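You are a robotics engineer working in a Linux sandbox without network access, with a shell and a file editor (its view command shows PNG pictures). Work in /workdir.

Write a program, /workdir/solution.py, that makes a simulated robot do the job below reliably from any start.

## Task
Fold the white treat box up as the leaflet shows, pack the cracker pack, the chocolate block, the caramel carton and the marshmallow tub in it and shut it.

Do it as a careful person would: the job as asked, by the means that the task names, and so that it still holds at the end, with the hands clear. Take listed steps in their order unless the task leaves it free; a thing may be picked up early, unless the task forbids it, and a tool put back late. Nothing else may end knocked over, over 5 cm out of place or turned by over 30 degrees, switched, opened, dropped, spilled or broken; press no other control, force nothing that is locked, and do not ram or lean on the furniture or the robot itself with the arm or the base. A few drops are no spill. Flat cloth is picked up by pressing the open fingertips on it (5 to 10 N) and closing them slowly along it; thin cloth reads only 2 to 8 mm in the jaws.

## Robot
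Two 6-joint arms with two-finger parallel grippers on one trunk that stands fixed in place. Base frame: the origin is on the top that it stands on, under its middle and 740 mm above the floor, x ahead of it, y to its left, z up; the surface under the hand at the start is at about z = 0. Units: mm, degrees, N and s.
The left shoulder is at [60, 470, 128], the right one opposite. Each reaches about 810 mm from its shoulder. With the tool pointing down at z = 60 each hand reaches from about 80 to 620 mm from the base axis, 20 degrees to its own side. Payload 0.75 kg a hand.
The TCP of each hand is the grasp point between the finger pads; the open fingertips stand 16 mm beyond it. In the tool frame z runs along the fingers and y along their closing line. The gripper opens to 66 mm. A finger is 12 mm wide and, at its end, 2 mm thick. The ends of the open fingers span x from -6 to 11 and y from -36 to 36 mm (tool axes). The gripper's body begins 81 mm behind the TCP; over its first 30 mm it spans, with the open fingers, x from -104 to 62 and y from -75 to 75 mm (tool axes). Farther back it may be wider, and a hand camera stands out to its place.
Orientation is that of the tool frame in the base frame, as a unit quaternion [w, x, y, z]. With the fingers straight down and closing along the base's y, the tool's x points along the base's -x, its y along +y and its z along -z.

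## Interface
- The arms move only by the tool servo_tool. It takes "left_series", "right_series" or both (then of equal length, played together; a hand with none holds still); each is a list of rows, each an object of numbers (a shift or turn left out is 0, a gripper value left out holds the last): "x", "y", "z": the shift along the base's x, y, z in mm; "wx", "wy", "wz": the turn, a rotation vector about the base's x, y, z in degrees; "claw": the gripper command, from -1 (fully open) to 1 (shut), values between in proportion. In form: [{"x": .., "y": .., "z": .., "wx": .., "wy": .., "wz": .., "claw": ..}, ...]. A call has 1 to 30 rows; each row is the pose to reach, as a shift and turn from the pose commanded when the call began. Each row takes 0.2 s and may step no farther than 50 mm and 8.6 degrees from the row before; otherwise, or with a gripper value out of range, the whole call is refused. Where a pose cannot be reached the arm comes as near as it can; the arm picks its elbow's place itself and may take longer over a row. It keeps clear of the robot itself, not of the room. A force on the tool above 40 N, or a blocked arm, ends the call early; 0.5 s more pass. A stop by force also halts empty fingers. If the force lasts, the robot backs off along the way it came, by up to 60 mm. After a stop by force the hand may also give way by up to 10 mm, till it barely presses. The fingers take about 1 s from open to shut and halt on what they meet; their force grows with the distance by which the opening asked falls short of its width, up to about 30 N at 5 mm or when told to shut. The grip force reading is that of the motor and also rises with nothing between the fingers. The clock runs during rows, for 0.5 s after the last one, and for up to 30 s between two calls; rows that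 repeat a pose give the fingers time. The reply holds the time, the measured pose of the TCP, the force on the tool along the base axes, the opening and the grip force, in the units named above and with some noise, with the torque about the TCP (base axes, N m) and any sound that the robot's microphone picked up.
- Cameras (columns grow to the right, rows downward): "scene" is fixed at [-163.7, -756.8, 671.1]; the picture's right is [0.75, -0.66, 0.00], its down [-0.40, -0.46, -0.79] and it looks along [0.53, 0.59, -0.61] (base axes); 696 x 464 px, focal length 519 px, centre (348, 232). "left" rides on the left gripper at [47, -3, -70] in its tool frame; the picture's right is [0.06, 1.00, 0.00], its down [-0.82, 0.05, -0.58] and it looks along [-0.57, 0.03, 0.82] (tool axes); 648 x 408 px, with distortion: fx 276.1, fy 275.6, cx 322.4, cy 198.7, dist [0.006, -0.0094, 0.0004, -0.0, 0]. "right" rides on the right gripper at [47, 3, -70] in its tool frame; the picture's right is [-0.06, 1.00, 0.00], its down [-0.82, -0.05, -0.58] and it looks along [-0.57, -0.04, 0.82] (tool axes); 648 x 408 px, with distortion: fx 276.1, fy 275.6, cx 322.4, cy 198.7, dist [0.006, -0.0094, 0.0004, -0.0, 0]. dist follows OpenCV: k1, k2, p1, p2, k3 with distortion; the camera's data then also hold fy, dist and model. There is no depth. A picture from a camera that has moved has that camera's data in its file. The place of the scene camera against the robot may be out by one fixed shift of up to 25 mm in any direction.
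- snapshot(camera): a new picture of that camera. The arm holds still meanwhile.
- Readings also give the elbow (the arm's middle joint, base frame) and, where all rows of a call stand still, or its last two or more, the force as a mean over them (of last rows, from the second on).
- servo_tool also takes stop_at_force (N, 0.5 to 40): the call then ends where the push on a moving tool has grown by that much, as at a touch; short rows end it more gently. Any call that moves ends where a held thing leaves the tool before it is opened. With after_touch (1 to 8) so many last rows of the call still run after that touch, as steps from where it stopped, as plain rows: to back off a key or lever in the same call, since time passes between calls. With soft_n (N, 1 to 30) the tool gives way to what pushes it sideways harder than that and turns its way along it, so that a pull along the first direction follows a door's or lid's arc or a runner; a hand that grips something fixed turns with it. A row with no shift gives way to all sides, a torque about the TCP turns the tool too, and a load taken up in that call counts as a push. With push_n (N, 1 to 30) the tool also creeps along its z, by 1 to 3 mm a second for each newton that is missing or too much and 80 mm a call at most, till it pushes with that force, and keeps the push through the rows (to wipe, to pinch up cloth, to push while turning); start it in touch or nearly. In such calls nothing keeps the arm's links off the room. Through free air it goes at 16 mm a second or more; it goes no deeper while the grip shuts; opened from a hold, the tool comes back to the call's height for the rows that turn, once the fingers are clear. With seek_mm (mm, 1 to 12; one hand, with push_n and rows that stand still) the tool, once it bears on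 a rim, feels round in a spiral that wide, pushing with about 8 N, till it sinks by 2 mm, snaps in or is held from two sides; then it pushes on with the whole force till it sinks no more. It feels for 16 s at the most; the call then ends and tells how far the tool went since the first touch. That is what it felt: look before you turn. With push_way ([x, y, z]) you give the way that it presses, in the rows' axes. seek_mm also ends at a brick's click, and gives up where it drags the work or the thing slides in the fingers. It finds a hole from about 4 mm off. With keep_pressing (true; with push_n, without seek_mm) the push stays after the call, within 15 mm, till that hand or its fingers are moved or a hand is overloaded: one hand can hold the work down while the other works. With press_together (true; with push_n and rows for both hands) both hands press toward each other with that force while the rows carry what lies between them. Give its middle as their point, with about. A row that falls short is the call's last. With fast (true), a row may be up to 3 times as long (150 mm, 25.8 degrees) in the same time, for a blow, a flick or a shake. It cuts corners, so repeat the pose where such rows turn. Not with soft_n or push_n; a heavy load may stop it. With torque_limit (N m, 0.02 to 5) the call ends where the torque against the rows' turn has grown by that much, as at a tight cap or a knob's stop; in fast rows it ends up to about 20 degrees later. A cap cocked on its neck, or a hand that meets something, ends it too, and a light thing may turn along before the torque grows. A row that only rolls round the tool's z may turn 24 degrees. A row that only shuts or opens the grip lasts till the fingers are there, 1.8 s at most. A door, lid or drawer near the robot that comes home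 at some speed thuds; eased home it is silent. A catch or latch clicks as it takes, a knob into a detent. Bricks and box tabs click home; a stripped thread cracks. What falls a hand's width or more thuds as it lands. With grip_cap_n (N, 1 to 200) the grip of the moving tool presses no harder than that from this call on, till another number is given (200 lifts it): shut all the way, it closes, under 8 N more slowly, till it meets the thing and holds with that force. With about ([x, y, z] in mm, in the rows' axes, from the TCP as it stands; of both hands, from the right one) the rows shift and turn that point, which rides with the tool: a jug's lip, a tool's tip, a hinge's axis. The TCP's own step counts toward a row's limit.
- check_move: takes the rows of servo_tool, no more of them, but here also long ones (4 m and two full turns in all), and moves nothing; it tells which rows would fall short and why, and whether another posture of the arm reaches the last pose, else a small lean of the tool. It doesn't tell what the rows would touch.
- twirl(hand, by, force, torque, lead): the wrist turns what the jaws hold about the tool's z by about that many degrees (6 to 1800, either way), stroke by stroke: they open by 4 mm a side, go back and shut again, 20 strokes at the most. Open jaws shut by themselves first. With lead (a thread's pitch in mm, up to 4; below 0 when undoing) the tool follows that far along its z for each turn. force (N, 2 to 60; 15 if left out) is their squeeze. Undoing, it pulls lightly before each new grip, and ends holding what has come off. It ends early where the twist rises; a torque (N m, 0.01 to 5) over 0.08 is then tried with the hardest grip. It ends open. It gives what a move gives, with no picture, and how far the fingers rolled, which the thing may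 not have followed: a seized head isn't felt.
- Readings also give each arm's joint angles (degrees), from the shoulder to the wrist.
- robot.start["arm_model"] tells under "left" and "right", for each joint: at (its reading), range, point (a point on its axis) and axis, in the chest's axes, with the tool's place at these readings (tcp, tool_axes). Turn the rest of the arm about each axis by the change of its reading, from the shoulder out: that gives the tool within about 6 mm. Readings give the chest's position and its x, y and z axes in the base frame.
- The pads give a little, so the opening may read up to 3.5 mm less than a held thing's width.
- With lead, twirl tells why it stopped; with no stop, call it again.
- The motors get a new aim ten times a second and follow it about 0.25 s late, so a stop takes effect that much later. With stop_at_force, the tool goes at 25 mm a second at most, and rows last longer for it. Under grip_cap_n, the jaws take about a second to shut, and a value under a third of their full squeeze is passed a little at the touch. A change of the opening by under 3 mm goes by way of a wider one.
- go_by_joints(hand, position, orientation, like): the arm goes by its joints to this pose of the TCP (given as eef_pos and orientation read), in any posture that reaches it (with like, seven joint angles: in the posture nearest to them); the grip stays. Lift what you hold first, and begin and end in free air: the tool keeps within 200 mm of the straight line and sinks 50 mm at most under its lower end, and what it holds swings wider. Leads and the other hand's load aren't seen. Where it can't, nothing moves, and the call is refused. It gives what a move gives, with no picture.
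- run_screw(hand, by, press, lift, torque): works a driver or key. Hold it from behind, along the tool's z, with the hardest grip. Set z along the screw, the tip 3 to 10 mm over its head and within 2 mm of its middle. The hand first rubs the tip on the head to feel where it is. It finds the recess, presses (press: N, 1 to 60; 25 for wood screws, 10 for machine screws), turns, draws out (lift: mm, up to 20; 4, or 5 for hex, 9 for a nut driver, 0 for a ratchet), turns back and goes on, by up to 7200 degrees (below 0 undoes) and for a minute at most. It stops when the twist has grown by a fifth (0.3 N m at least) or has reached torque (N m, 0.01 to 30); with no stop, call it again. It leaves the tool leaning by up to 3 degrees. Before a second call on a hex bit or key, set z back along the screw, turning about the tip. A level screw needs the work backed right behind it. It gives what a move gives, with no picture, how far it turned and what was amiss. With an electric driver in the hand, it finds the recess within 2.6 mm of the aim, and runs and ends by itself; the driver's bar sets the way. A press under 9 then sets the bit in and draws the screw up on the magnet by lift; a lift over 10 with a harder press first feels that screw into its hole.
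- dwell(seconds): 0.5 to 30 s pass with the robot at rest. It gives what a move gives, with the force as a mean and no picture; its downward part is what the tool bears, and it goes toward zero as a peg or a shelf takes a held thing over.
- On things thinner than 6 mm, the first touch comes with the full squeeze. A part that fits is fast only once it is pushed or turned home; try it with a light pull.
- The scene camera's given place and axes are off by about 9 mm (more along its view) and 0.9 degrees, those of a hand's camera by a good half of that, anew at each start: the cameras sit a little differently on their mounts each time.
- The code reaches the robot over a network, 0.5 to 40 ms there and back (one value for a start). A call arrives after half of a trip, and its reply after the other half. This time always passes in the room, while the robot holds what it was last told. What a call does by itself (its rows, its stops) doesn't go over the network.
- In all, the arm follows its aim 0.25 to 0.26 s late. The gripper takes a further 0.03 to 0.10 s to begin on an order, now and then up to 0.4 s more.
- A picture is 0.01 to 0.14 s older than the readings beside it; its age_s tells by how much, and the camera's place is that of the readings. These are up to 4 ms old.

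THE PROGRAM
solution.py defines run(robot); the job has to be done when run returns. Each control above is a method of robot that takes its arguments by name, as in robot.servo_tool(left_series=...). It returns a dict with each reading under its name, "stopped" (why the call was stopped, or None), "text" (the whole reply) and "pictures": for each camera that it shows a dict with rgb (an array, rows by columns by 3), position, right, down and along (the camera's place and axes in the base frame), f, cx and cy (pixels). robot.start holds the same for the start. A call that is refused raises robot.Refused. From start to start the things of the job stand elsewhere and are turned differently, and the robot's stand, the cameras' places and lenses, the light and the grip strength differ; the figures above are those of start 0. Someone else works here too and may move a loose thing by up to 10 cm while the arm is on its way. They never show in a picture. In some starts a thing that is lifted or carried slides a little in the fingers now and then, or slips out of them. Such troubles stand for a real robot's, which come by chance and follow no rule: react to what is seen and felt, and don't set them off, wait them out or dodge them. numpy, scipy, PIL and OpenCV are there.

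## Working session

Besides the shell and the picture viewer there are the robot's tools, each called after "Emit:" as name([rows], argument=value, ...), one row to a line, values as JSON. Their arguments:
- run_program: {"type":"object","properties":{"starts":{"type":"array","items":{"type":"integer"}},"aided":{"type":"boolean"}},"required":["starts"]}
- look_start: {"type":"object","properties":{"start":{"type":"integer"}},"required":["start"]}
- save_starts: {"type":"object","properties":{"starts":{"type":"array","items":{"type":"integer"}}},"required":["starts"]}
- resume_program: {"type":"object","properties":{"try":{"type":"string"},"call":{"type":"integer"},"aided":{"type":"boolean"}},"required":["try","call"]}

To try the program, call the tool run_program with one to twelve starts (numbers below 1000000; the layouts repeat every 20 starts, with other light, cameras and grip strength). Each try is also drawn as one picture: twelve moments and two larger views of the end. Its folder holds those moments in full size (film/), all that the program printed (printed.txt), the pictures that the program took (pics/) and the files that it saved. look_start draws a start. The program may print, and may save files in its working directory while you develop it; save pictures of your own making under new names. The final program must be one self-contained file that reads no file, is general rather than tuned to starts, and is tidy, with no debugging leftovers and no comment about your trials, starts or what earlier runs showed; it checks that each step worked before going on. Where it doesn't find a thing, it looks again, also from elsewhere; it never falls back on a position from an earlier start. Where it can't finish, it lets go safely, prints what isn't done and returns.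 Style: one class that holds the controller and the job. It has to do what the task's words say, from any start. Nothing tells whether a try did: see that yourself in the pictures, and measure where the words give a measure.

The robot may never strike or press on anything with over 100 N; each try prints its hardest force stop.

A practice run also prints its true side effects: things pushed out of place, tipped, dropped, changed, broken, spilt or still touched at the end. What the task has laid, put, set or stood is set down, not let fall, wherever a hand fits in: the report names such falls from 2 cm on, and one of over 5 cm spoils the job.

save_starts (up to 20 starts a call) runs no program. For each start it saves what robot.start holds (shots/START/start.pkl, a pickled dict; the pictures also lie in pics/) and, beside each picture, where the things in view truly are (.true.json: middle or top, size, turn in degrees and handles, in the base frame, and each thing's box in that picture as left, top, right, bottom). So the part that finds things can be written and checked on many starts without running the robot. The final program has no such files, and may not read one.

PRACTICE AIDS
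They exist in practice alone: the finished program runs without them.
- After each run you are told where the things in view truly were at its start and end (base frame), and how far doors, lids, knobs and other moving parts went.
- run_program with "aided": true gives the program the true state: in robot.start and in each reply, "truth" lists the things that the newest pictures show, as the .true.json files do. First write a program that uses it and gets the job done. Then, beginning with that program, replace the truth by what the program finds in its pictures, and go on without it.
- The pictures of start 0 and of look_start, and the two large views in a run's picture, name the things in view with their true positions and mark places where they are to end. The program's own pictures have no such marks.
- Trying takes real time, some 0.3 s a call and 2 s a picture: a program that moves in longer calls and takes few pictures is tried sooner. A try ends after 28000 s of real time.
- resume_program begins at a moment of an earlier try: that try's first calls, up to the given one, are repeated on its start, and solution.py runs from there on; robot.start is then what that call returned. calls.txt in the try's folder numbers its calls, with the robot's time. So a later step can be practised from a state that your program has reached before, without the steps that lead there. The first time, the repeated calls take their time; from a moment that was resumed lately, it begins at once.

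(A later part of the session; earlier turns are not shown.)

```bash
cd /workdir/src; python3 show.py 057_start203 540 587 l LS RS LFE RFE FW WT IW | awk '$1<569 || $1>578'
```

```text
540 L[-0.2 181.6 28.1] off[-1 0 -2] t-37.8 F[3 -1 -2] w66.0 g0 box[248 -78 -1] LS=82 RS=82 LFE=92 RFE=93 FW=0 WT=6 IW=8  
541 L[1.2 73.4 107.1] off[1 1 2] t-38.3 F[-5 11 -1] w66.0 g0 LS=82 RS=82 LFE=92 RFE=93 FW=76 WT=15 IW=18  
542 L[-0.6 159.1 111.1] off[-1 -2 0] t-30.0 F[2 -2 -3] w66.0 g0 LS=82 RS=82 LFE=92 RFE=93 FW=35 WT=8 IW=11  
543 L[0.1 150.5 52.7] off[0 3 3] t-33.0 F[-4 5 1] w6.6 g0 LS=82 RS=82 LFE=92 RFE=93 FW=48 WT=9 IW=12  
544 L[-0.1 97.5 68.8] off[0 -1 4] t-33.2 F[-5 11 2] w21.0 g0 LS=82 RS=82 LFE=93 RFE=93 FW=91 WT=13 IW=14  
545 L[-0.8 90.6 59. ] off[-1 -5 -1] t-30.5 F[-1 6 8] w29.4 g3 LS=81 RS=81 LFE=105 RFE=105 FW=92 WT=31 IW=25  
546 L[-1.1 89.8 49.9] off[-1 -2 -4] t-24.5 F[-2 5 11] w35.4 g2 LS=82 RS=82 LFE=100 RFE=100 FW=92 WT=49 IW=35  
547 L[0.5 116.3 68.7] off[1 -3 2] t-33.1 F[5 -8 0] w6.9 g0 LS=82 RS=82 LFE=92 RFE=93 FW=67 WT=26 IW=16  
548 L[-0.3 96.6 68.2] off[0 -2 3] t-33.5 F[-4 8 2] w21.0 g0 LS=82 RS=82 LFE=92 RFE=93 FW=84 WT=29 IW=16  
549 L[-2.3 91.6 54.8] off[-2 -4 -5] t-29.9 F[-2 7 6] w29.1 g1 LS=82 RS=82 LFE=92 RFE=93 FW=86 WT=49 IW=26  
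550 L[-2.7 89.7 49.2] off[-3 -3 -6] t-25.8 F[-2 6 7] w33.9 g2 LS=83 RS=83 LFE=94 RFE=94 FW=88 WT=55 IW=33  
551 L[-2.5 88.6 45.7] off[-2 -2 -4] t-22.0 F[-4 8 11] w36.3 g1 LS=84 RS=84 LFE=98 RFE=98 FW=91 WT=58 IW=38  
552 L[-2.5 94.8 30.4] off[-3 5 -14] t-15.6 F[-3 6 6] w38.1 g2 LS=90 RS=90 LFE=90 RFE=90 FW=88 WT=97 IW=41  
553 L[-2.7 97. 25. ] off[-3 7 -14] t-9.2 F[-3 3 5] w36.0 g2 LS=90 RS=90 LFE=90 RFE=90 FW=89 WT=98 IW=56  
554 L[-2.4 92.8 24.2] off[-2 5 -7] t-4.0 F[-6 8 2] w32.4 g1 LS=90 RS=90 LFE=90 RFE=90 FW=88 WT=97 IW=55  
555 L[-1.5 87.2 20.9] off[-1 1 0] t0.2 F[-5 11 5] w24.9 g2 LS=90 RS=90 LFE=90 RFE=90 FW=89 WT=97 IW=56  
556 L[-0.9 88.3 19. ] off[-1 -1 7] t-0.2 F[0 0 20] w20.7 g14 LS=90 RS=90 LFE=90 RFE=90 FW=89 WT=96 IW=63  
557 L[-1. 89.2 19. ] off[-1 -4 11] t-0.7 F[2 -5 10] w18.9 g24 LS=89 RS=89 LFE=90 RFE=90 FW=89 WT=90 IW=72  
558 L[-0.5 88.4 22.7] off[0 0 7] t-0.1 F[-3 8 2] w19.8 g8 LS=90 RS=90 LFE=91 RFE=91 FW=90 WT=93 IW=66  
559 L[-0.3 89.9 22.9] off[0 -1 5] t-0.3 F[0 -2 2] w17.4 g26 LS=89 RS=89 LFE=90 RFE=90 FW=89 WT=88 IW=74  
560 L[-0.2 90.1 22.9] off[0 -3 5] t-0.5 F[3 -7 -4] w17.1 g25 LS=89 RS=89 LFE=90 RFE=90 FW=89 WT=87 IW=76  
561 L[-0.2 90.2 22.9] off[0 -3 5] t-0.5 F[3 -8 3] w17.1 g26 LS=89 RS=89 LFE=90 RFE=90 FW=89 WT=87 IW=76  
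562 L[0. 90.2 23.2] off[0 -3 5] t-0.4 F[-1 2 0] w28.5 g1 LS=89 RS=89 LFE=90 RFE=90 FW=88 WT=86 IW=68  
563 L[-0.3 92.1 98.5] off[0 -1 -1] t0.2 F[1 -2 -3] w27.9 g0 LS=84 RS=86 LFE=88 RFE=89 FW=51 WT=56 IW=42  
564 L[-0.2 91.9 99. ] off[0 -1 -1] t0.0 F[0 -1 -2] w27.9 g0 LS=84 RS=86 LFE=88 RFE=89 FW=51 WT=56 IW=42  
565 L[0.2 91.7 99.8] off[0 -1 0] t0.0 F[1 0 -3] w27.9 g0 LS=84 RS=86 LFE=88 RFE=89 FW=51 WT=56 IW=42  
566 L[0.2 91.7 100.3] off[0 -1 0] t0.0 F[3 -8 0] w27.9 g0 LS=84 RS=86 LFE=88 RFE=89 FW=51 WT=56 IW=42  
567 L[54.3 170.4 176.6] off[-1 0 2] t-0.1 F[-3 3 -4] w65.7 g0 LS=84 RS=86 LFE=88 RFE=89 FW=51 WT=56 IW=42  
579 L[-4.5 91.1 57.1] off[-4 -4 -3] t-29.9 F[-4 8 8] w27.9 g0 LS=89 RS=90 LFE=93 RFE=92 FW=46 WT=72 IW=49  
580 L[-4.4 87. 57.5] off[-4 -4 4] t-25.2 F[-7 17 19] w38.1 g0 LS=90 RS=90 LFE=93 RFE=92 FW=45 WT=75 IW=47  
581 L[0.1 115.8 67. ] off[1 -3 1] t-32.9 F[5 -9 -1] w7.5 g0 LS=84 RS=86 LFE=92 RFE=93 FW=48 WT=56 IW=42  
582 L[-1.4 94.9 67.2] off[-1 -3 2] t-33.1 F[-4 9 1] w21.0 g0 LS=84 RS=86 LFE=92 RFE=93 FW=50 WT=56 IW=42  
583 L[-3.7 90.4 57.1] off[-3 -4 -3] t-30.0 F[-4 8 7] w28.2 g0 LS=89 RS=89 LFE=95 RFE=94 FW=45 WT=72 IW=50  
584 L[-3.6 89.1 56.9] off[-3 -3 2] t-26.4 F[-5 13 17] w32.7 g0 LS=89 RS=89 LFE=94 RFE=93 FW=43 WT=73 IW=50  
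585 L[-3.6 87.6 55.7] off[-3 -3 6] t-22.7 F[-7 15 24] w35.4 g0 LS=89 RS=89 LFE=94 RFE=94 FW=42 WT=76 IW=47  
586 L[-3.6 84.7 57. ] off[-3 -6 7] t-22.7 F[3 -7 5] w46.5 g0 LS=90 RS=90 LFE=90 RFE=90 FW=39 WT=77 IW=47  
587 L[-1. 90.1 98. ] off[0 0 -2] t-21.8 F[2 -4 -2] w46.5 g0 LS=84 RS=86 LFE=90 RFE=89 FW=42 WT=56 IW=42  
```

```bash
cd /workdir/src; python3 - <<'EOF'
from ed import *
between('f_fold.py','    def raise_front(','    def press_tabs','''    def under_front(self, finger, force=NO_FORCE):
        """Waypoint with the outer fingertip of the open, leaning hand at a point."""
        return self.at(*(finger - ray(-38) * OPEN / 2), rot(x=-38) @ DOWN, OPEN, force)

    def over_front(self, angle, bend, radius=22, push=0., press=0.):
        """Waypoint with the inner fingertip on the inner wall, bent against the front wall."""
        finger = FRONT + WALL * ray(angle) + radius * ray(angle + bend)
        tilt = np.interp(bend, (20, 80, 140), (-33, -20, 0))
        span = max(6, np.interp(bend, (110, 145), (108, 98)) - finger[1]) / cos(tilt)
        return self.at(*(finger + ray(tilt) * span / 2), rot(x=tilt) @ DOWN, span,
                       push * ray(angle + bend + 90) - press * UP)

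    def raise_front(self):
        """Runs a fingertip in under the inner wall and swings the front wall up."""
        def wall(angle, push=0):
            return self.under_front(FRONT + WALL * ray(angle) + 36 * ray(angle + 10),
                                    push * ray(angle + 100))

        self.approach(LEFT, *(self.under_front(vec(0, y, z)) for y, z in ((220, 10), (208, 10))))
        self.move(LEFT, *(self.under_front(vec(0, y, 6)) for y in (203, 190)),
                  *(wall(angle, 3) for angle in range(4, 85, 5)), step=9, settle=0)
        self.move(LEFT, wall(60), wall(40), self.under_front(vec(0, 190, 95)), step=15)

    def roll_front(self, bends):
        """Rolls the inner wall over the ears."""
        for leg in np.array_split(bends, len(bends) // 3):
            self.move(LEFT, *(self.over_front(91, b, np.interp(b, (20, 110, 160), (21, 24, 42)),
                                              np.interp(b, (110, 140), (17, 0)),
                                              np.interp(b, (30, 70, 120, 140), (6, 0, 0, 6)))
                              for b in leg), settle=0, slippery=True)
            if self.pose(LEFT)[0][2] > max(40, self.goal[LEFT][0][2] + 4):
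                raise InterruptedError("the inner wall does not pass over the ears")

    def pinch_front(self):
        """Pinches the foot of the inner wall home, rocking so that its tabs ride over the floor."""
        for _ in range(4):
            for y, z, opening, tilt, force in ((86, 6, 29, 0, (0, 0, -4)), (90, 8, 0, 0, (0, 3, 0)),
                                               (93, 8, 0, -9, (0, 6, 5))):
                self.move(LEFT, self.at(0, y, z, rot(x=tilt) @ DOWN, opening, force), step=4, jaw=5,
                          settle=4, slippery=True)
                if self.opening(LEFT) < 11:
                    return

    def lock_front(self):
        self.locate(LEFT, 0, 110, ACROSS[LEFT], "front wall", "wall top", height=110)
        wall, bend = self.angles["front wall"], self.angles["inner wall"] + self.angles["wall top"]
        if wall > 80 and bend > 160:
            return True
        if self.slide(BODY_PLACE, 25):
            return False
        self.travel(LEFT, *self.under_front(vec(0, 225, 100))[:2])
        self.hold(RIGHT, 0, -35, rot(x=35) @ ACROSS[RIGHT], 20)
        if wall < 28:
            self.raise_front()
        if bend > 75:
            self.move(LEFT, *(self.under_front(FRONT + 35 * ray(angle), angle / 20 * ray(angle + 90))
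                              for angle in range(22, 89, 6)), step=15)
        else:
            self.move(LEFT, self.over_front(45, -25, 70), self.over_front(45, -40, 35),
                      self.over_front(48, -5),
                      *(self.over_front(angle, 10, push=4) for angle in range(56, 93, 6)), settle=0)
            self.roll_front(np.r_[16:59:6])
            self.move(LEFT, *(self.over_front(angle, 10) for angle in (91, 70, 91)), step=7)
        self.roll_front(np.r_[(bend - 5 if bend > 75 else 16):156:6])
        self.pinch_front()
        self.let_go()
        return False

''')
sub('dryfix.py',"wrapm('roll_front',","wrapm('pinch_front',")
EOF
./mk.sh x2.py; python3 dry.py 1;  python3 st.py 057_start203 566; ./mk.sh state.py x2.py; sed -n '1,3p;$p' ../runs/057_start203/calls.txt
```

```text
1 raising far side:z=5; raising near side:z=12; turning far front ear in:leaf=6; turning far back ear in:gap=9; turning near back ear in:gap=8; turning near back ear in:pole=15; creasing far wing:z=10; creasing near wing:z=15;
dry done
1 4.4 s servo_tool
2 8.7 s servo_tool
3 10.5 s servo_tool
781 1446.5 s servo_tool
```

Emit:
resume_program(try="057_start203", call=566, aided=true)

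```text
start 203: the program ran to its end; ended at 2258 s after 669 calls; force stops 0; side effects: none; picture: runs/058_start203/film.png
truly, at the start (base frame, mm): white treat box middle [247.0, -321.0, 2.0], turned 168.0 degrees; cracker pack middle [125.0, -3.0, 15.0], turned 34.0 degrees; white treat box inside top [246.0, -323.0, 3.0], turned 168.0 degrees; chocolate block middle [401.0, 74.0, 10.0], turned -84.0 degrees; caramel carton middle [72.0, 103.0, 15.0], turned 107.0 degrees; marshmallow tub middle [228.0, 22.0, 18.0], turned -22.0 degrees; small coconut middle [410.0, 431.0, 21.0], turned -90.0 degrees; small coconut middle [410.0, 379.0, 21.0], turned -90.0 degrees; large trunk ring middle [325.0, 480.0, 8.0], turned -90.0 degrees; coconut holder middle [410.0, 405.0, 7.0], turned -90.0 degrees; white treat box left side middle [360.0, -345.0, 2.0], turned to 0.0 degrees (shut 90.0, open 0.0); box leaflet middle [530.0, -341.0, 133.0], turned -93.0 degrees; large trunk ring middle [325.0, 395.0, 8.0], turned -90.0 degrees; palm leaflet middle [547.0, 620.0, 133.0], turned -90.0 degrees; top shoot middle [410.0, 327.0, 29.0], turned -90.0 degrees; white treat box left front ear middle [384.0, -225.0, 2.0], turned to -0.0 degrees (shut 90.0, open 0.0)
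truly, at the end (base frame, mm): white treat box inside top [305.0, 81.0, 3.0], turned 180.0 degrees; medium trunk ring middle [240.0, 395.0, 8.0], turned -90.0 degrees; coconut collar middle [300.0, 290.0, 15.0], turned -90.0 degrees; palm crown middle [180.0, 290.0, 13.0], turned -90.0 degrees; white treat box wall top middle [305.0, 176.0, 50.0], turned to 87.5 degrees (shut 90.0, open 0.0); small trunk ring middle [160.0, 395.0, 8.0], turned -90.0 degrees; large trunk ring middle [325.0, 395.0, 8.0], turned -90.0 degrees; white treat box front wall middle [305.0, 179.0, 26.0], turned to 89.4 degrees (shut 90.0, open 0.0); top shoot middle [410.0, 327.0, 29.0], turned -90.0 degrees; white treat box inner wall middle [305.0, 172.0, 26.0], turned to 91.7 degrees (shut 90.0, open 0.0); medium trunk ring middle [240.0, 480.0, 8.0], turned -90.0 degrees; white treat box lid flap middle [305.0, 168.0, 23.0], turned to 86.0 degrees (shut 90.0, open 0.0); small coconut middle [410.0, 379.0, 21.0], turned -90.0 degrees; small trunk ring middle [160.0, 480.0, 8.0], turned -90.0 degrees; large trunk ring middle [325.0, 480.0, 8.0], turned -90.0 degrees; small coconut middle [410.0, 431.0, 21.0], turned -90.0 degrees
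truly, parts that move: white treat box left side turns from 90 (shut) to 0 (open) degrees: 0 at the start, 0 to 151.1 on the way, 89.6 at the end; white treat box left front ear turns from 90 (shut) to 0 (open) degrees: -0 at the start, -35.2 to 168.4 on the way, 89.6 at the end; white treat box inner wall turns from 90 (shut) to 0 (open) degrees: 0.2 at the start, 0.1 to 108.7 on the way, 91.7 at the end; white treat box wall top turns from 90 (shut) to 0 (open) degrees: -0.2 at the start, -0.2 to 97.6 on the way, 87.5 at the end; white treat box front wall turns from 90 (shut) to 0 (open) degrees: 0 at the start, -0.2 to 92.3 on the way, 89.4 at the end; white treat box lid turns from 90 (shut) to 0 (open) degrees: -0 at the start, -7.9 to 93.9 on the way, 93.9 at the end; white treat box right front ear turns from 90 (shut) to 0 (open) degrees: 0 at the start, -30.4 to 169.5 on the way, 89.6 at the end; white treat box lid flap turns from 90 (shut) to 0 (open) degrees: 0 at the start, 0 to 120.1 on the way, 86 at the end
```

```bash
cd /workdir/src; cut -c1-700 ../runs/058_start203/out.txt
```

```text
584 !  click, click LS=89 RS=89 FW=90 WT=80 IW=98
566 # rolling front wall  |LS=84 RS=86 LFE=88 RFE=89 FW=51 WT=56 IW=42 LBE=-14 RBE=-11 |
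593 # pressing tabs home  |
604 # turning far back  |WT=88 IW=92 slide | |LBE=92
648 # turning near back  | |RBE=94
672 # creasing far wing  | slide | |LW=14 |LW=40 slide | |LW=75 | |LW=100
860 ! row 5 (right hand): left the tool  RW=130
790 # creasing near wing  | slide | | | |RW=25 |RW=70 |RW=94
932 ! row 5 (right hand): left the tool  FL=23
884 # creasing flap  | | | | | |FL=58
955 # raising back wall  | |RW=89 |BW=27
1010 # packing marshmallow tub  | carry l[ 55. 265.]>[344.  44.] |
1041 # packing cracker pack  | carry l[515. 170.]>[270.  45.] |
1072 # packing caramel carton  | carry l[526. 279.]>[266. 118.] |
1107 # packing chocolate block  | carry l[597. 339.]>[340. 118.] !1120 the fingers do not get down round the chocolate bl | carry l[597. 338.]>[340. 118.] !1136 the fingers do not get down round the chocolate bl | carry l[598. 338.]>[340. 118.] !1152 the fingers do not get down round the chocolate bl | carry l[598. 338.]>[340. 118.] !1168 the fingers do not get down round the chocolate bl | carry l[597. 339.]>[340. 118.] |
1203 # shutting lid  | |BW=91 LID=62 |BW=88 LID=94 FL=86
1235 DONE t=2258
```

View /workdir/runs/058_start203/film.png

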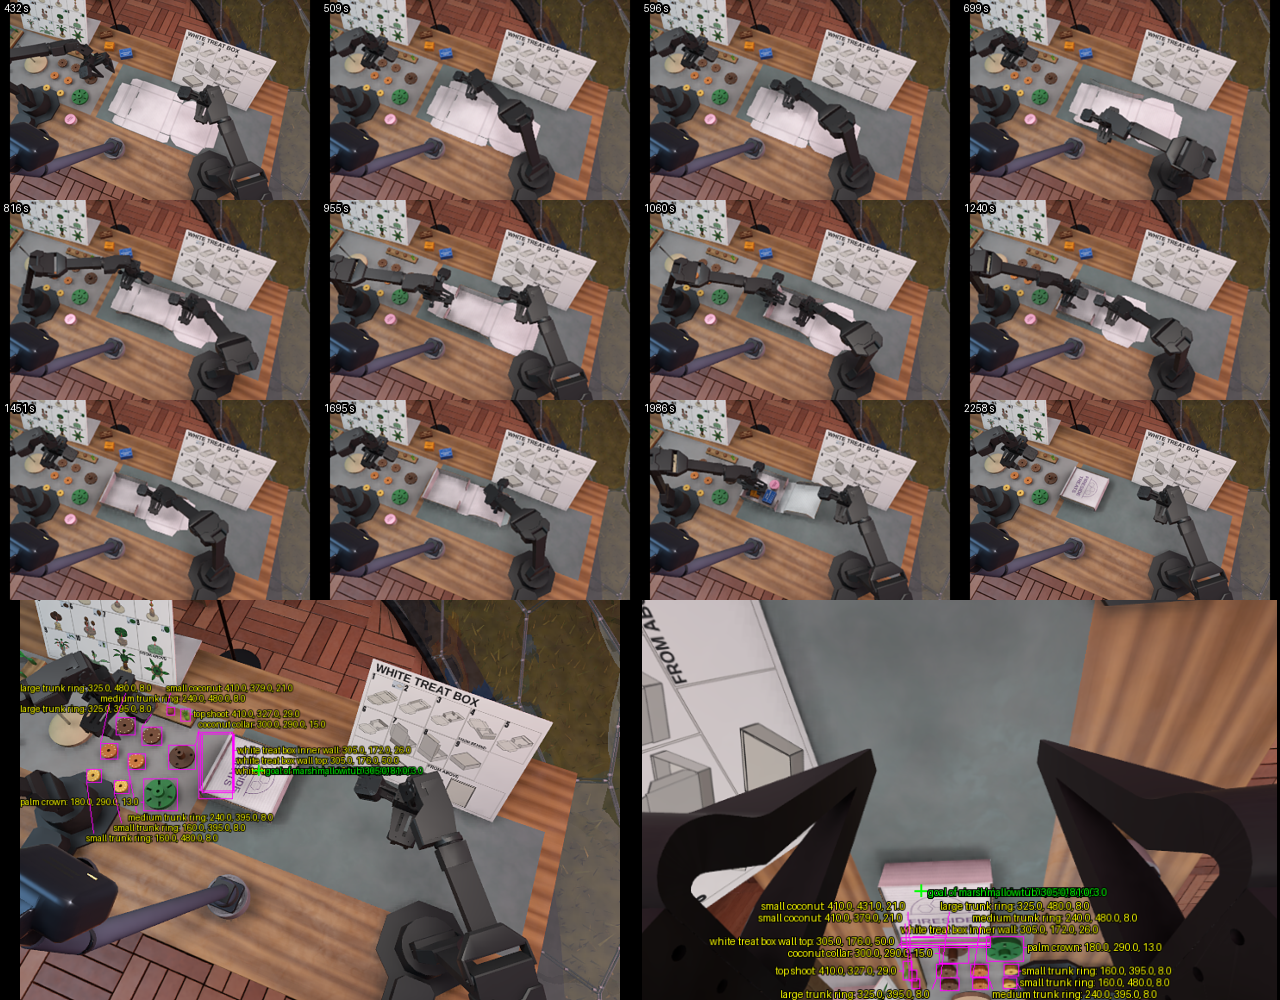

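```bash
cd /workdir/src; python3 show.py 058_start203 1117 1121 l; python3 show.py 058_start203 1182 1190 l; python3 show.py 058_start203 888 950 r FL | grep -v " 1[34][0-9]\.[0-9 ]*\]\| [67][0-9]\.[0-9 ]*\]"; python3 show.py 058_start203 965 1005 r BW LID LBE RBE
```

```text
1117 L[289.4 264. 94.1] off[0 2 3] t-0.1 F[-9 2 -2] w66.0 g0 box[306 80 0]  
1119 L[287.9 263.9 45.9] off[0 1 2] t-0.2 F[-8 2 -2] w66.0 g0  
1120 L[290.7 262.5 14.8] off[2 -1 9] t-0.5 F[-2 -1 6] w66.0 g0  
1121 L[290.7 262.6 14.6] off[2 -1 9] t-0.5 F[-3 -1 6] w66.0 g0  
1183 L[289.5 261.5 45.8] off[1 -2 2] t-0.2 F[-4 1 -1] w66.0 g0 box[306 80 0]  
1184 L[289.3 262.9 11.5] off[1 0 6] t-0.1 F[2 -1 6] w66.0 g0  
1185 L[289.4 263. 11.5] off[1 0 6] t-0.0 F[5 -2 6] w39.3 g18  
1186 L[284.9 265. 64.7] off[-3 2 -7] t0.6 F[-7 2 -6] w39.3 g18  
1187 L[152.9 146.2 68.6] off[0 2 -3] t1.5 F[14 -7 -3] w39.3 g19  
1188 L[31. 39.5 69.8] off[0 2 -2] t0.5 F[3 -3 0] w39.3 g18  
1189 L[30.8 39.3 55.9] off[-1 1 -4] t0.1 F[5 -5 -1] w39.3 g18  
1190 L[33.2 36.7 20.3] off[2 -1 5] t0.5 F[3 -1 0] w39.3 g18  
891 R[0.2 -340.5 12. ] off[0 0 1] t3.9 F[-1 1 -2] w66.0 g0 FL=1  
892 R[0.9 -339.6 0.9] off[1 -10 -1] t3.2 F[2 -3 21] w66.0 g0 FL=1  
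893 R[-1.1 -337.2 1.1] off[1 -7 -1] t1.6 F[-4 -8 24] w61.5 g11 FL=1  
894 R[-0.3 -332.3 9.1] off[1 3 -1] t-14.4 F[-2 -2 14] w52.5 g0 FL=0  
895 R[0.8 -338.7 2.2] off[0 0 -1] t-0.3 F[2 3 5] w65.1 g1 FL=0  
903 R[1.1 -339.1 10.4] off[1 1 0] t3.9 F[3 2 -3] w65.1 g0 FL=0  
904 R[-0.4 -339.9 1.2] off[0 -10 -1] t3.7 F[-2 -5 18] w65.7 g2 FL=0  
905 R[-1.8 -337.7 0.8] off[0 -7 -1] t1.8 F[-6 -10 21] w61.2 g11 FL=0  
906 R[-1.4 -332.3 8.8] off[0 3 -2] t-13.7 F[0 -1 10] w52.8 g0 FL=0  
907 R[-0.7 -339.2 2.3] off[-2 0 -1] t-0.1 F[4 3 4] w64.2 g0 FL=0  
915 R[0.3 -341.9 12.7] off[0 -2 2] t4.1 F[3 2 0] w64.2 g0 FL=0  
916 R[1. -339.7 0.9] off[1 -10 -1] t3.0 F[-4 -9 21] w65.1 g3 FL=0  
917 R[1.3 -337.8 1.1] off[1 -7 -1] t1.4 F[-5 -9 27] w60.3 g14 FL=1  
918 R[1.3 -332.8 7.8] off[1 4 -2] t-12.1 F[-2 -5 15] w51.6 g0 FL=0  
919 R[1.4 -340.4 2.2] off[0 1 -1] t0.0 F[2 1 6] w66.0 g0 box[304 69 1] FL=0  
927 R[-0.3 -338.8 9.1] off[0 1 -2] t4.1 F[4 1 -3] w66.0 g0 FL=0  
928 R[-0.2 -340.5 1.3] off[0 -10 0] t3.9 F[0 -6 23] w66.0 g0 FL=0  
929 R[0.2 -337.8 0.9] off[0 -7 0] t2.1 F[-8 -12 23] w60.6 g14 FL=1  
930 R[0.1 -336.3 9.5] off[0 0 -1] t-14.0 F[-4 -7 16] w58.8 g12 FL=26  
931 R[-0.2 -333.9 15.3] off[0 -1 -1] t-27.9 F[-4 -8 16] w52.5 g7 FL=45  
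932 R[-0.6 -334.2 17.9] off[0 0 0] t-42.9 F[4 8 6] w43.2 g0 box[304 72 1] FL=23 STOP 
933 R[-2.1 -351.5 1.8] off[1 -3 -1] t0.7 F[1 -1 11] w65.4 g0 box[305 78 1] FL=23  
941 R[0.4 -340.2 8.2] off[0 -1 -4] t2.2 F[0 0 -3] w66.0 g0 FL=23  
942 R[-1.1 -333.4 1.2] off[-1 0 -1] t1.4 F[1 0 12] w65.7 g0 FL=23  
943 R[-1.6 -333. 1.2] off[-2 0 -1] t1.4 F[0 -1 12] w62.1 g8 FL=23  
944 R[-1.6 -330. 8.7] off[-2 -1 -1] t-12.5 F[-6 -8 16] w57.3 g8 FL=48  
945 R[-1.7 -323.1 13.8] off[-2 1 -1] t-26.5 F[-4 -7 15] w47.7 g3 FL=77  
946 R[-1.6 -316.6 14.6] off[-2 2 -2] t-38.1 F[-3 -7 12] w36.6 g0 FL=102  
947 R[-2.3 -312.5 11.9] off[-2 0 -3] t-43.3 F[-3 -8 12] w24.9 g0 FL=120  
948 R[-1.3 -336.4 2.4] off[-2 1 -1] t-0.2 F[4 4 3] w63.9 g1 box[307 82 0] FL=58  
965 R[-61.5 -409.2 222.7] off[-1 1 3] t-0.3 F[1 0 0] w63.6 g0 box[306 81 1] LBE=91 RBE=93 BW=0 LID=0  
966 R[-87.4 -213.3 31.2] off[-1 2 6] t-0.1 F[0 0 3] w40.5 g0 LBE=91 RBE=93 BW=0 LID=-0  
967 R[-86.1 -213.5 30.8] off[1 2 5] t-0.2 F[2 2 4] w1.8 g29 LBE=91 RBE=93 BW=0 LID=-0  
968 R[-84.7 -148.1 118.7] off[1 -2 5] t0.2 F[-5 -20 -8] w1.8 g28 LBE=91 RBE=93 BW=0 LID=-5  
969 R[-85.6 -189.2 76.9] off[-2 6 3] t-0.3 F[4 12 1] w1.8 g29 LBE=91 RBE=93 BW=0 LID=7  
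970 R[-84.7 -173.3 125.6] off[0 -2 1] t0.0 F[-3 -6 -4] w39.9 g0 LBE=91 RBE=93 BW=0 LID=7  
971 R[6.1 -366.8 18.3] off[2 2 3] t34.9 F[1 -1 3] w4.5 g0 LBE=91 RBE=93 BW=0 LID=-2  
972 R[3.7 -323.1 14.8] off[2 -9 0] t34.5 F[-5 -12 1] w3.3 g0 LBE=91 RBE=93 BW=0 LID=-2  
973 R[-1.6 -121.8 159.5] off[-1 -1 4] t35.2 F[-7 -9 -4] w49.8 g0 LBE=91 RBE=93 BW=0 LID=10  
974 R[-0. -308.6 57.1] off[1 1 4] t35.2 F[4 0 2] w4.5 g0 LBE=91 RBE=93 BW=0 LID=-1  
975 R[2.6 -377.5 62.2] off[2 2 2] t35.2 F[6 2 -2] w4.5 g0 LBE=91 RBE=93 BW=0 LID=-1  
976 R[2.3 -377.6 62.2] off[2 2 2] t35.2 F[5 2 -2] w4.5 g0 LBE=91 RBE=93 BW=0 LID=-1  
977 R[1.9 -377.6 62.1] off[1 2 2] t35.2 F[6 2 -1] w4.5 g0 LBE=91 RBE=93 BW=0 LID=-1  
978 R[1.5 -377.8 62. ] off[1 2 2] t35.2 F[3 1 -2] w15.3 g0 LBE=91 RBE=93 BW=0 LID=-1  
979 R[-1.5 -378.4 100.3] off[-2 1 0] t35.2 F[-4 1 -3] w15.3 g0 LBE=91 RBE=93 BW=0 LID=-1  
980 R[-61.1 -411.8 222.8] off[-2 -1 3] t-0.1 F[-1 -2 0] w66.0 g0 LBE=91 RBE=93 BW=0 LID=-1  
981 R[-60.9 -411.7 222.8] off[-2 -1 3] t-0.1 F[-1 -1 1] w66.0 g0 LBE=91 RBE=93 BW=0 LID=-1  
983 R[-60.8 -411.7 222.8] off[-1 -1 3] t-0.1 F[-1 -1 0] w66.0 g0 LBE=91 RBE=93 BW=0 LID=-1  
985 R[-60.7 -411.7 222.8] off[-1 -1 3] t-0.1 F[-1 -1 0] w66.0 g0 LBE=91 RBE=93 BW=0 LID=-1  
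987 R[-61.2 -411.4 222.8] off[-1 -1 3] t-0.1 F[-1 -1 -1] w66.0 g0 LBE=91 RBE=93 BW=27 LID=-1  
988 R[-61.2 -411.4 222.8] off[-1 -1 3] t-0.1 F[0 -1 0] w66.0 g0 LBE=91 RBE=93 BW=27 LID=-1  
989 R[-61. -411.4 222.9] off[-1 -1 3] t-0.1 F[-1 -1 0] w66.0 g0 LBE=91 RBE=93 BW=27 LID=-1  
990 R[-86.3 -214.5 31.5] off[0 2 6] t-0.2 F[2 2 3] w40.2 g0 LBE=91 RBE=93 BW=27 LID=-3  
991 R[-85. -214.6 31.4] off[1 2 6] t-0.2 F[1 2 1] w1.8 g29 LBE=91 RBE=93 BW=27 LID=-2  
992 R[-84.5 -148.4 118.4] off[0 -2 5] t0.0 F[-4 -14 -8] w1.8 g29 LBE=91 RBE=93 BW=27 LID=-8  
993 R[-84.1 -192.6 77.2] off[-2 4 3] t-0.3 F[3 9 2] w1.8 g29 LBE=91 RBE=93 BW=27 LID=12  
994 R[-84. -173.9 125. ] off[-1 -1 0] t-0.1 F[-2 -6 -4] w39.9 g0 LBE=91 RBE=93 BW=27 LID=-1  
995 R[7.3 -368.3 20.4] off[1 1 5] t35.1 F[4 -1 3] w3.3 g0 LBE=91 RBE=93 BW=27 LID=-1  
996 R[2.5 -315. 17. ] off[-3 0 2] t34.7 F[-4 -3 1] w3.3 g0 LBE=91 RBE=93 BW=27 LID=-1  
997 R[2.7 -122. 158.4] off[0 -2 3] t35.1 F[-7 -9 -4] w50.4 g0 LBE=91 RBE=93 BW=27 LID=8  
998 R[4.8 -307.7 59.3] off[0 2 6] t35.4 F[3 1 5] w3.6 g0 LBE=91 RBE=93 BW=27 LID=-1  
999 R[6.5 -378.9 62.2] off[1 1 2] t35.3 F[3 1 -2] w3.6 g0 LBE=91 RBE=93 BW=27 LID=-1  
1000 R[5. -379. 62.2] off[1 0 2] t35.3 F[0 2 -2] w3.6 g0 LBE=91 RBE=93 BW=27 LID=-1  
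1001 R[4.9 -379.1 62.2] off[1 0 2] t35.3 F[1 1 -2] w3.6 g0 LBE=91 RBE=93 BW=27 LID=-1  
1002 R[4.8 -379.3 62.2] off[1 0 2] t35.2 F[-1 0 -2] w14.4 g0 LBE=91 RBE=93 BW=27 LID=-1  
1003 R[2.5 -379.9 99.8] off[-1 0 0] t34.9 F[-3 0 -5] w14.4 g0 LBE=91 RBE=93 BW=27 LID=-1  
1004 R[-55.7 -410.2 222.3] off[-1 0 2] t0.1 F[0 2 1] w66.0 g0 LBE=91 RBE=93 BW=27 LID=-1  
1005 R[-55.7 -410.3 222.3] off[-1 0 2] t0.1 F[1 1 1] w66.0 g0 LBE=91 RBE=93 BW=27 LID=-1  
```

```bash
cd /workdir/src; cat > v1.py <<'EOF'
from load import *
J,V,L=load('/workdir/runs/058_start203')
F=[(i,v) for i,v in enumerate(V) if 'fit' in v.log]
print([(v.n,v.log['fit'][1]) for i,v in F])
ims=[]
for i,v in F:
    if v.n in map(int,sys.argv[1:]): ims+=[u.lens['rgb'] for u in V[i-2:i+1]]
mont(ims,3,.62)
EOF
python3 v1.py 593 | cut -c1-1500
```

```text
[(572, ('front wall', 'wall top')), (593, ('front wall', 'wall top')), (599, ()), (611, ('far back ear',)), (630, ('far back ear',)), (648, ('far back ear',)), (654, ('near back ear',)), (672, ('near back ear',)), (678, ('far wing',)), (696, ('far wing',)), (710, ('far wing',)), (725, ('far wing',)), (743, ('far wing',)), (758, ('far wing',)), (774, ('far wing',)), (790, ('far wing',)), (796, ('near wing',)), (814, ('near wing',)), (826, ('near wing',)), (838, ('near wing',)), (852, ('near wing',)), (868, ('near wing',)), (884, ('near wing',)), (890, ('flap',)), (902, ('flap',)), (914, ('flap',)), (926, ('flap',)), (940, ('flap',)), (955, ('flap',)), (962, ('back wall',)), (986, ('back wall',)), (1010, ('back wall',)), (1016, ()), (1037, ()), (1047, ()), (1068, ()), (1078, ()), (1103, ()), (1113, ()), (1129, ()), (1145, ()), (1161, ()), (1177, ()), (1199, ()), (1209, ('back wall', 'lid')), (1217, ('lid', 'flap')), (1234, ('back wall', 'lid'))]
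```

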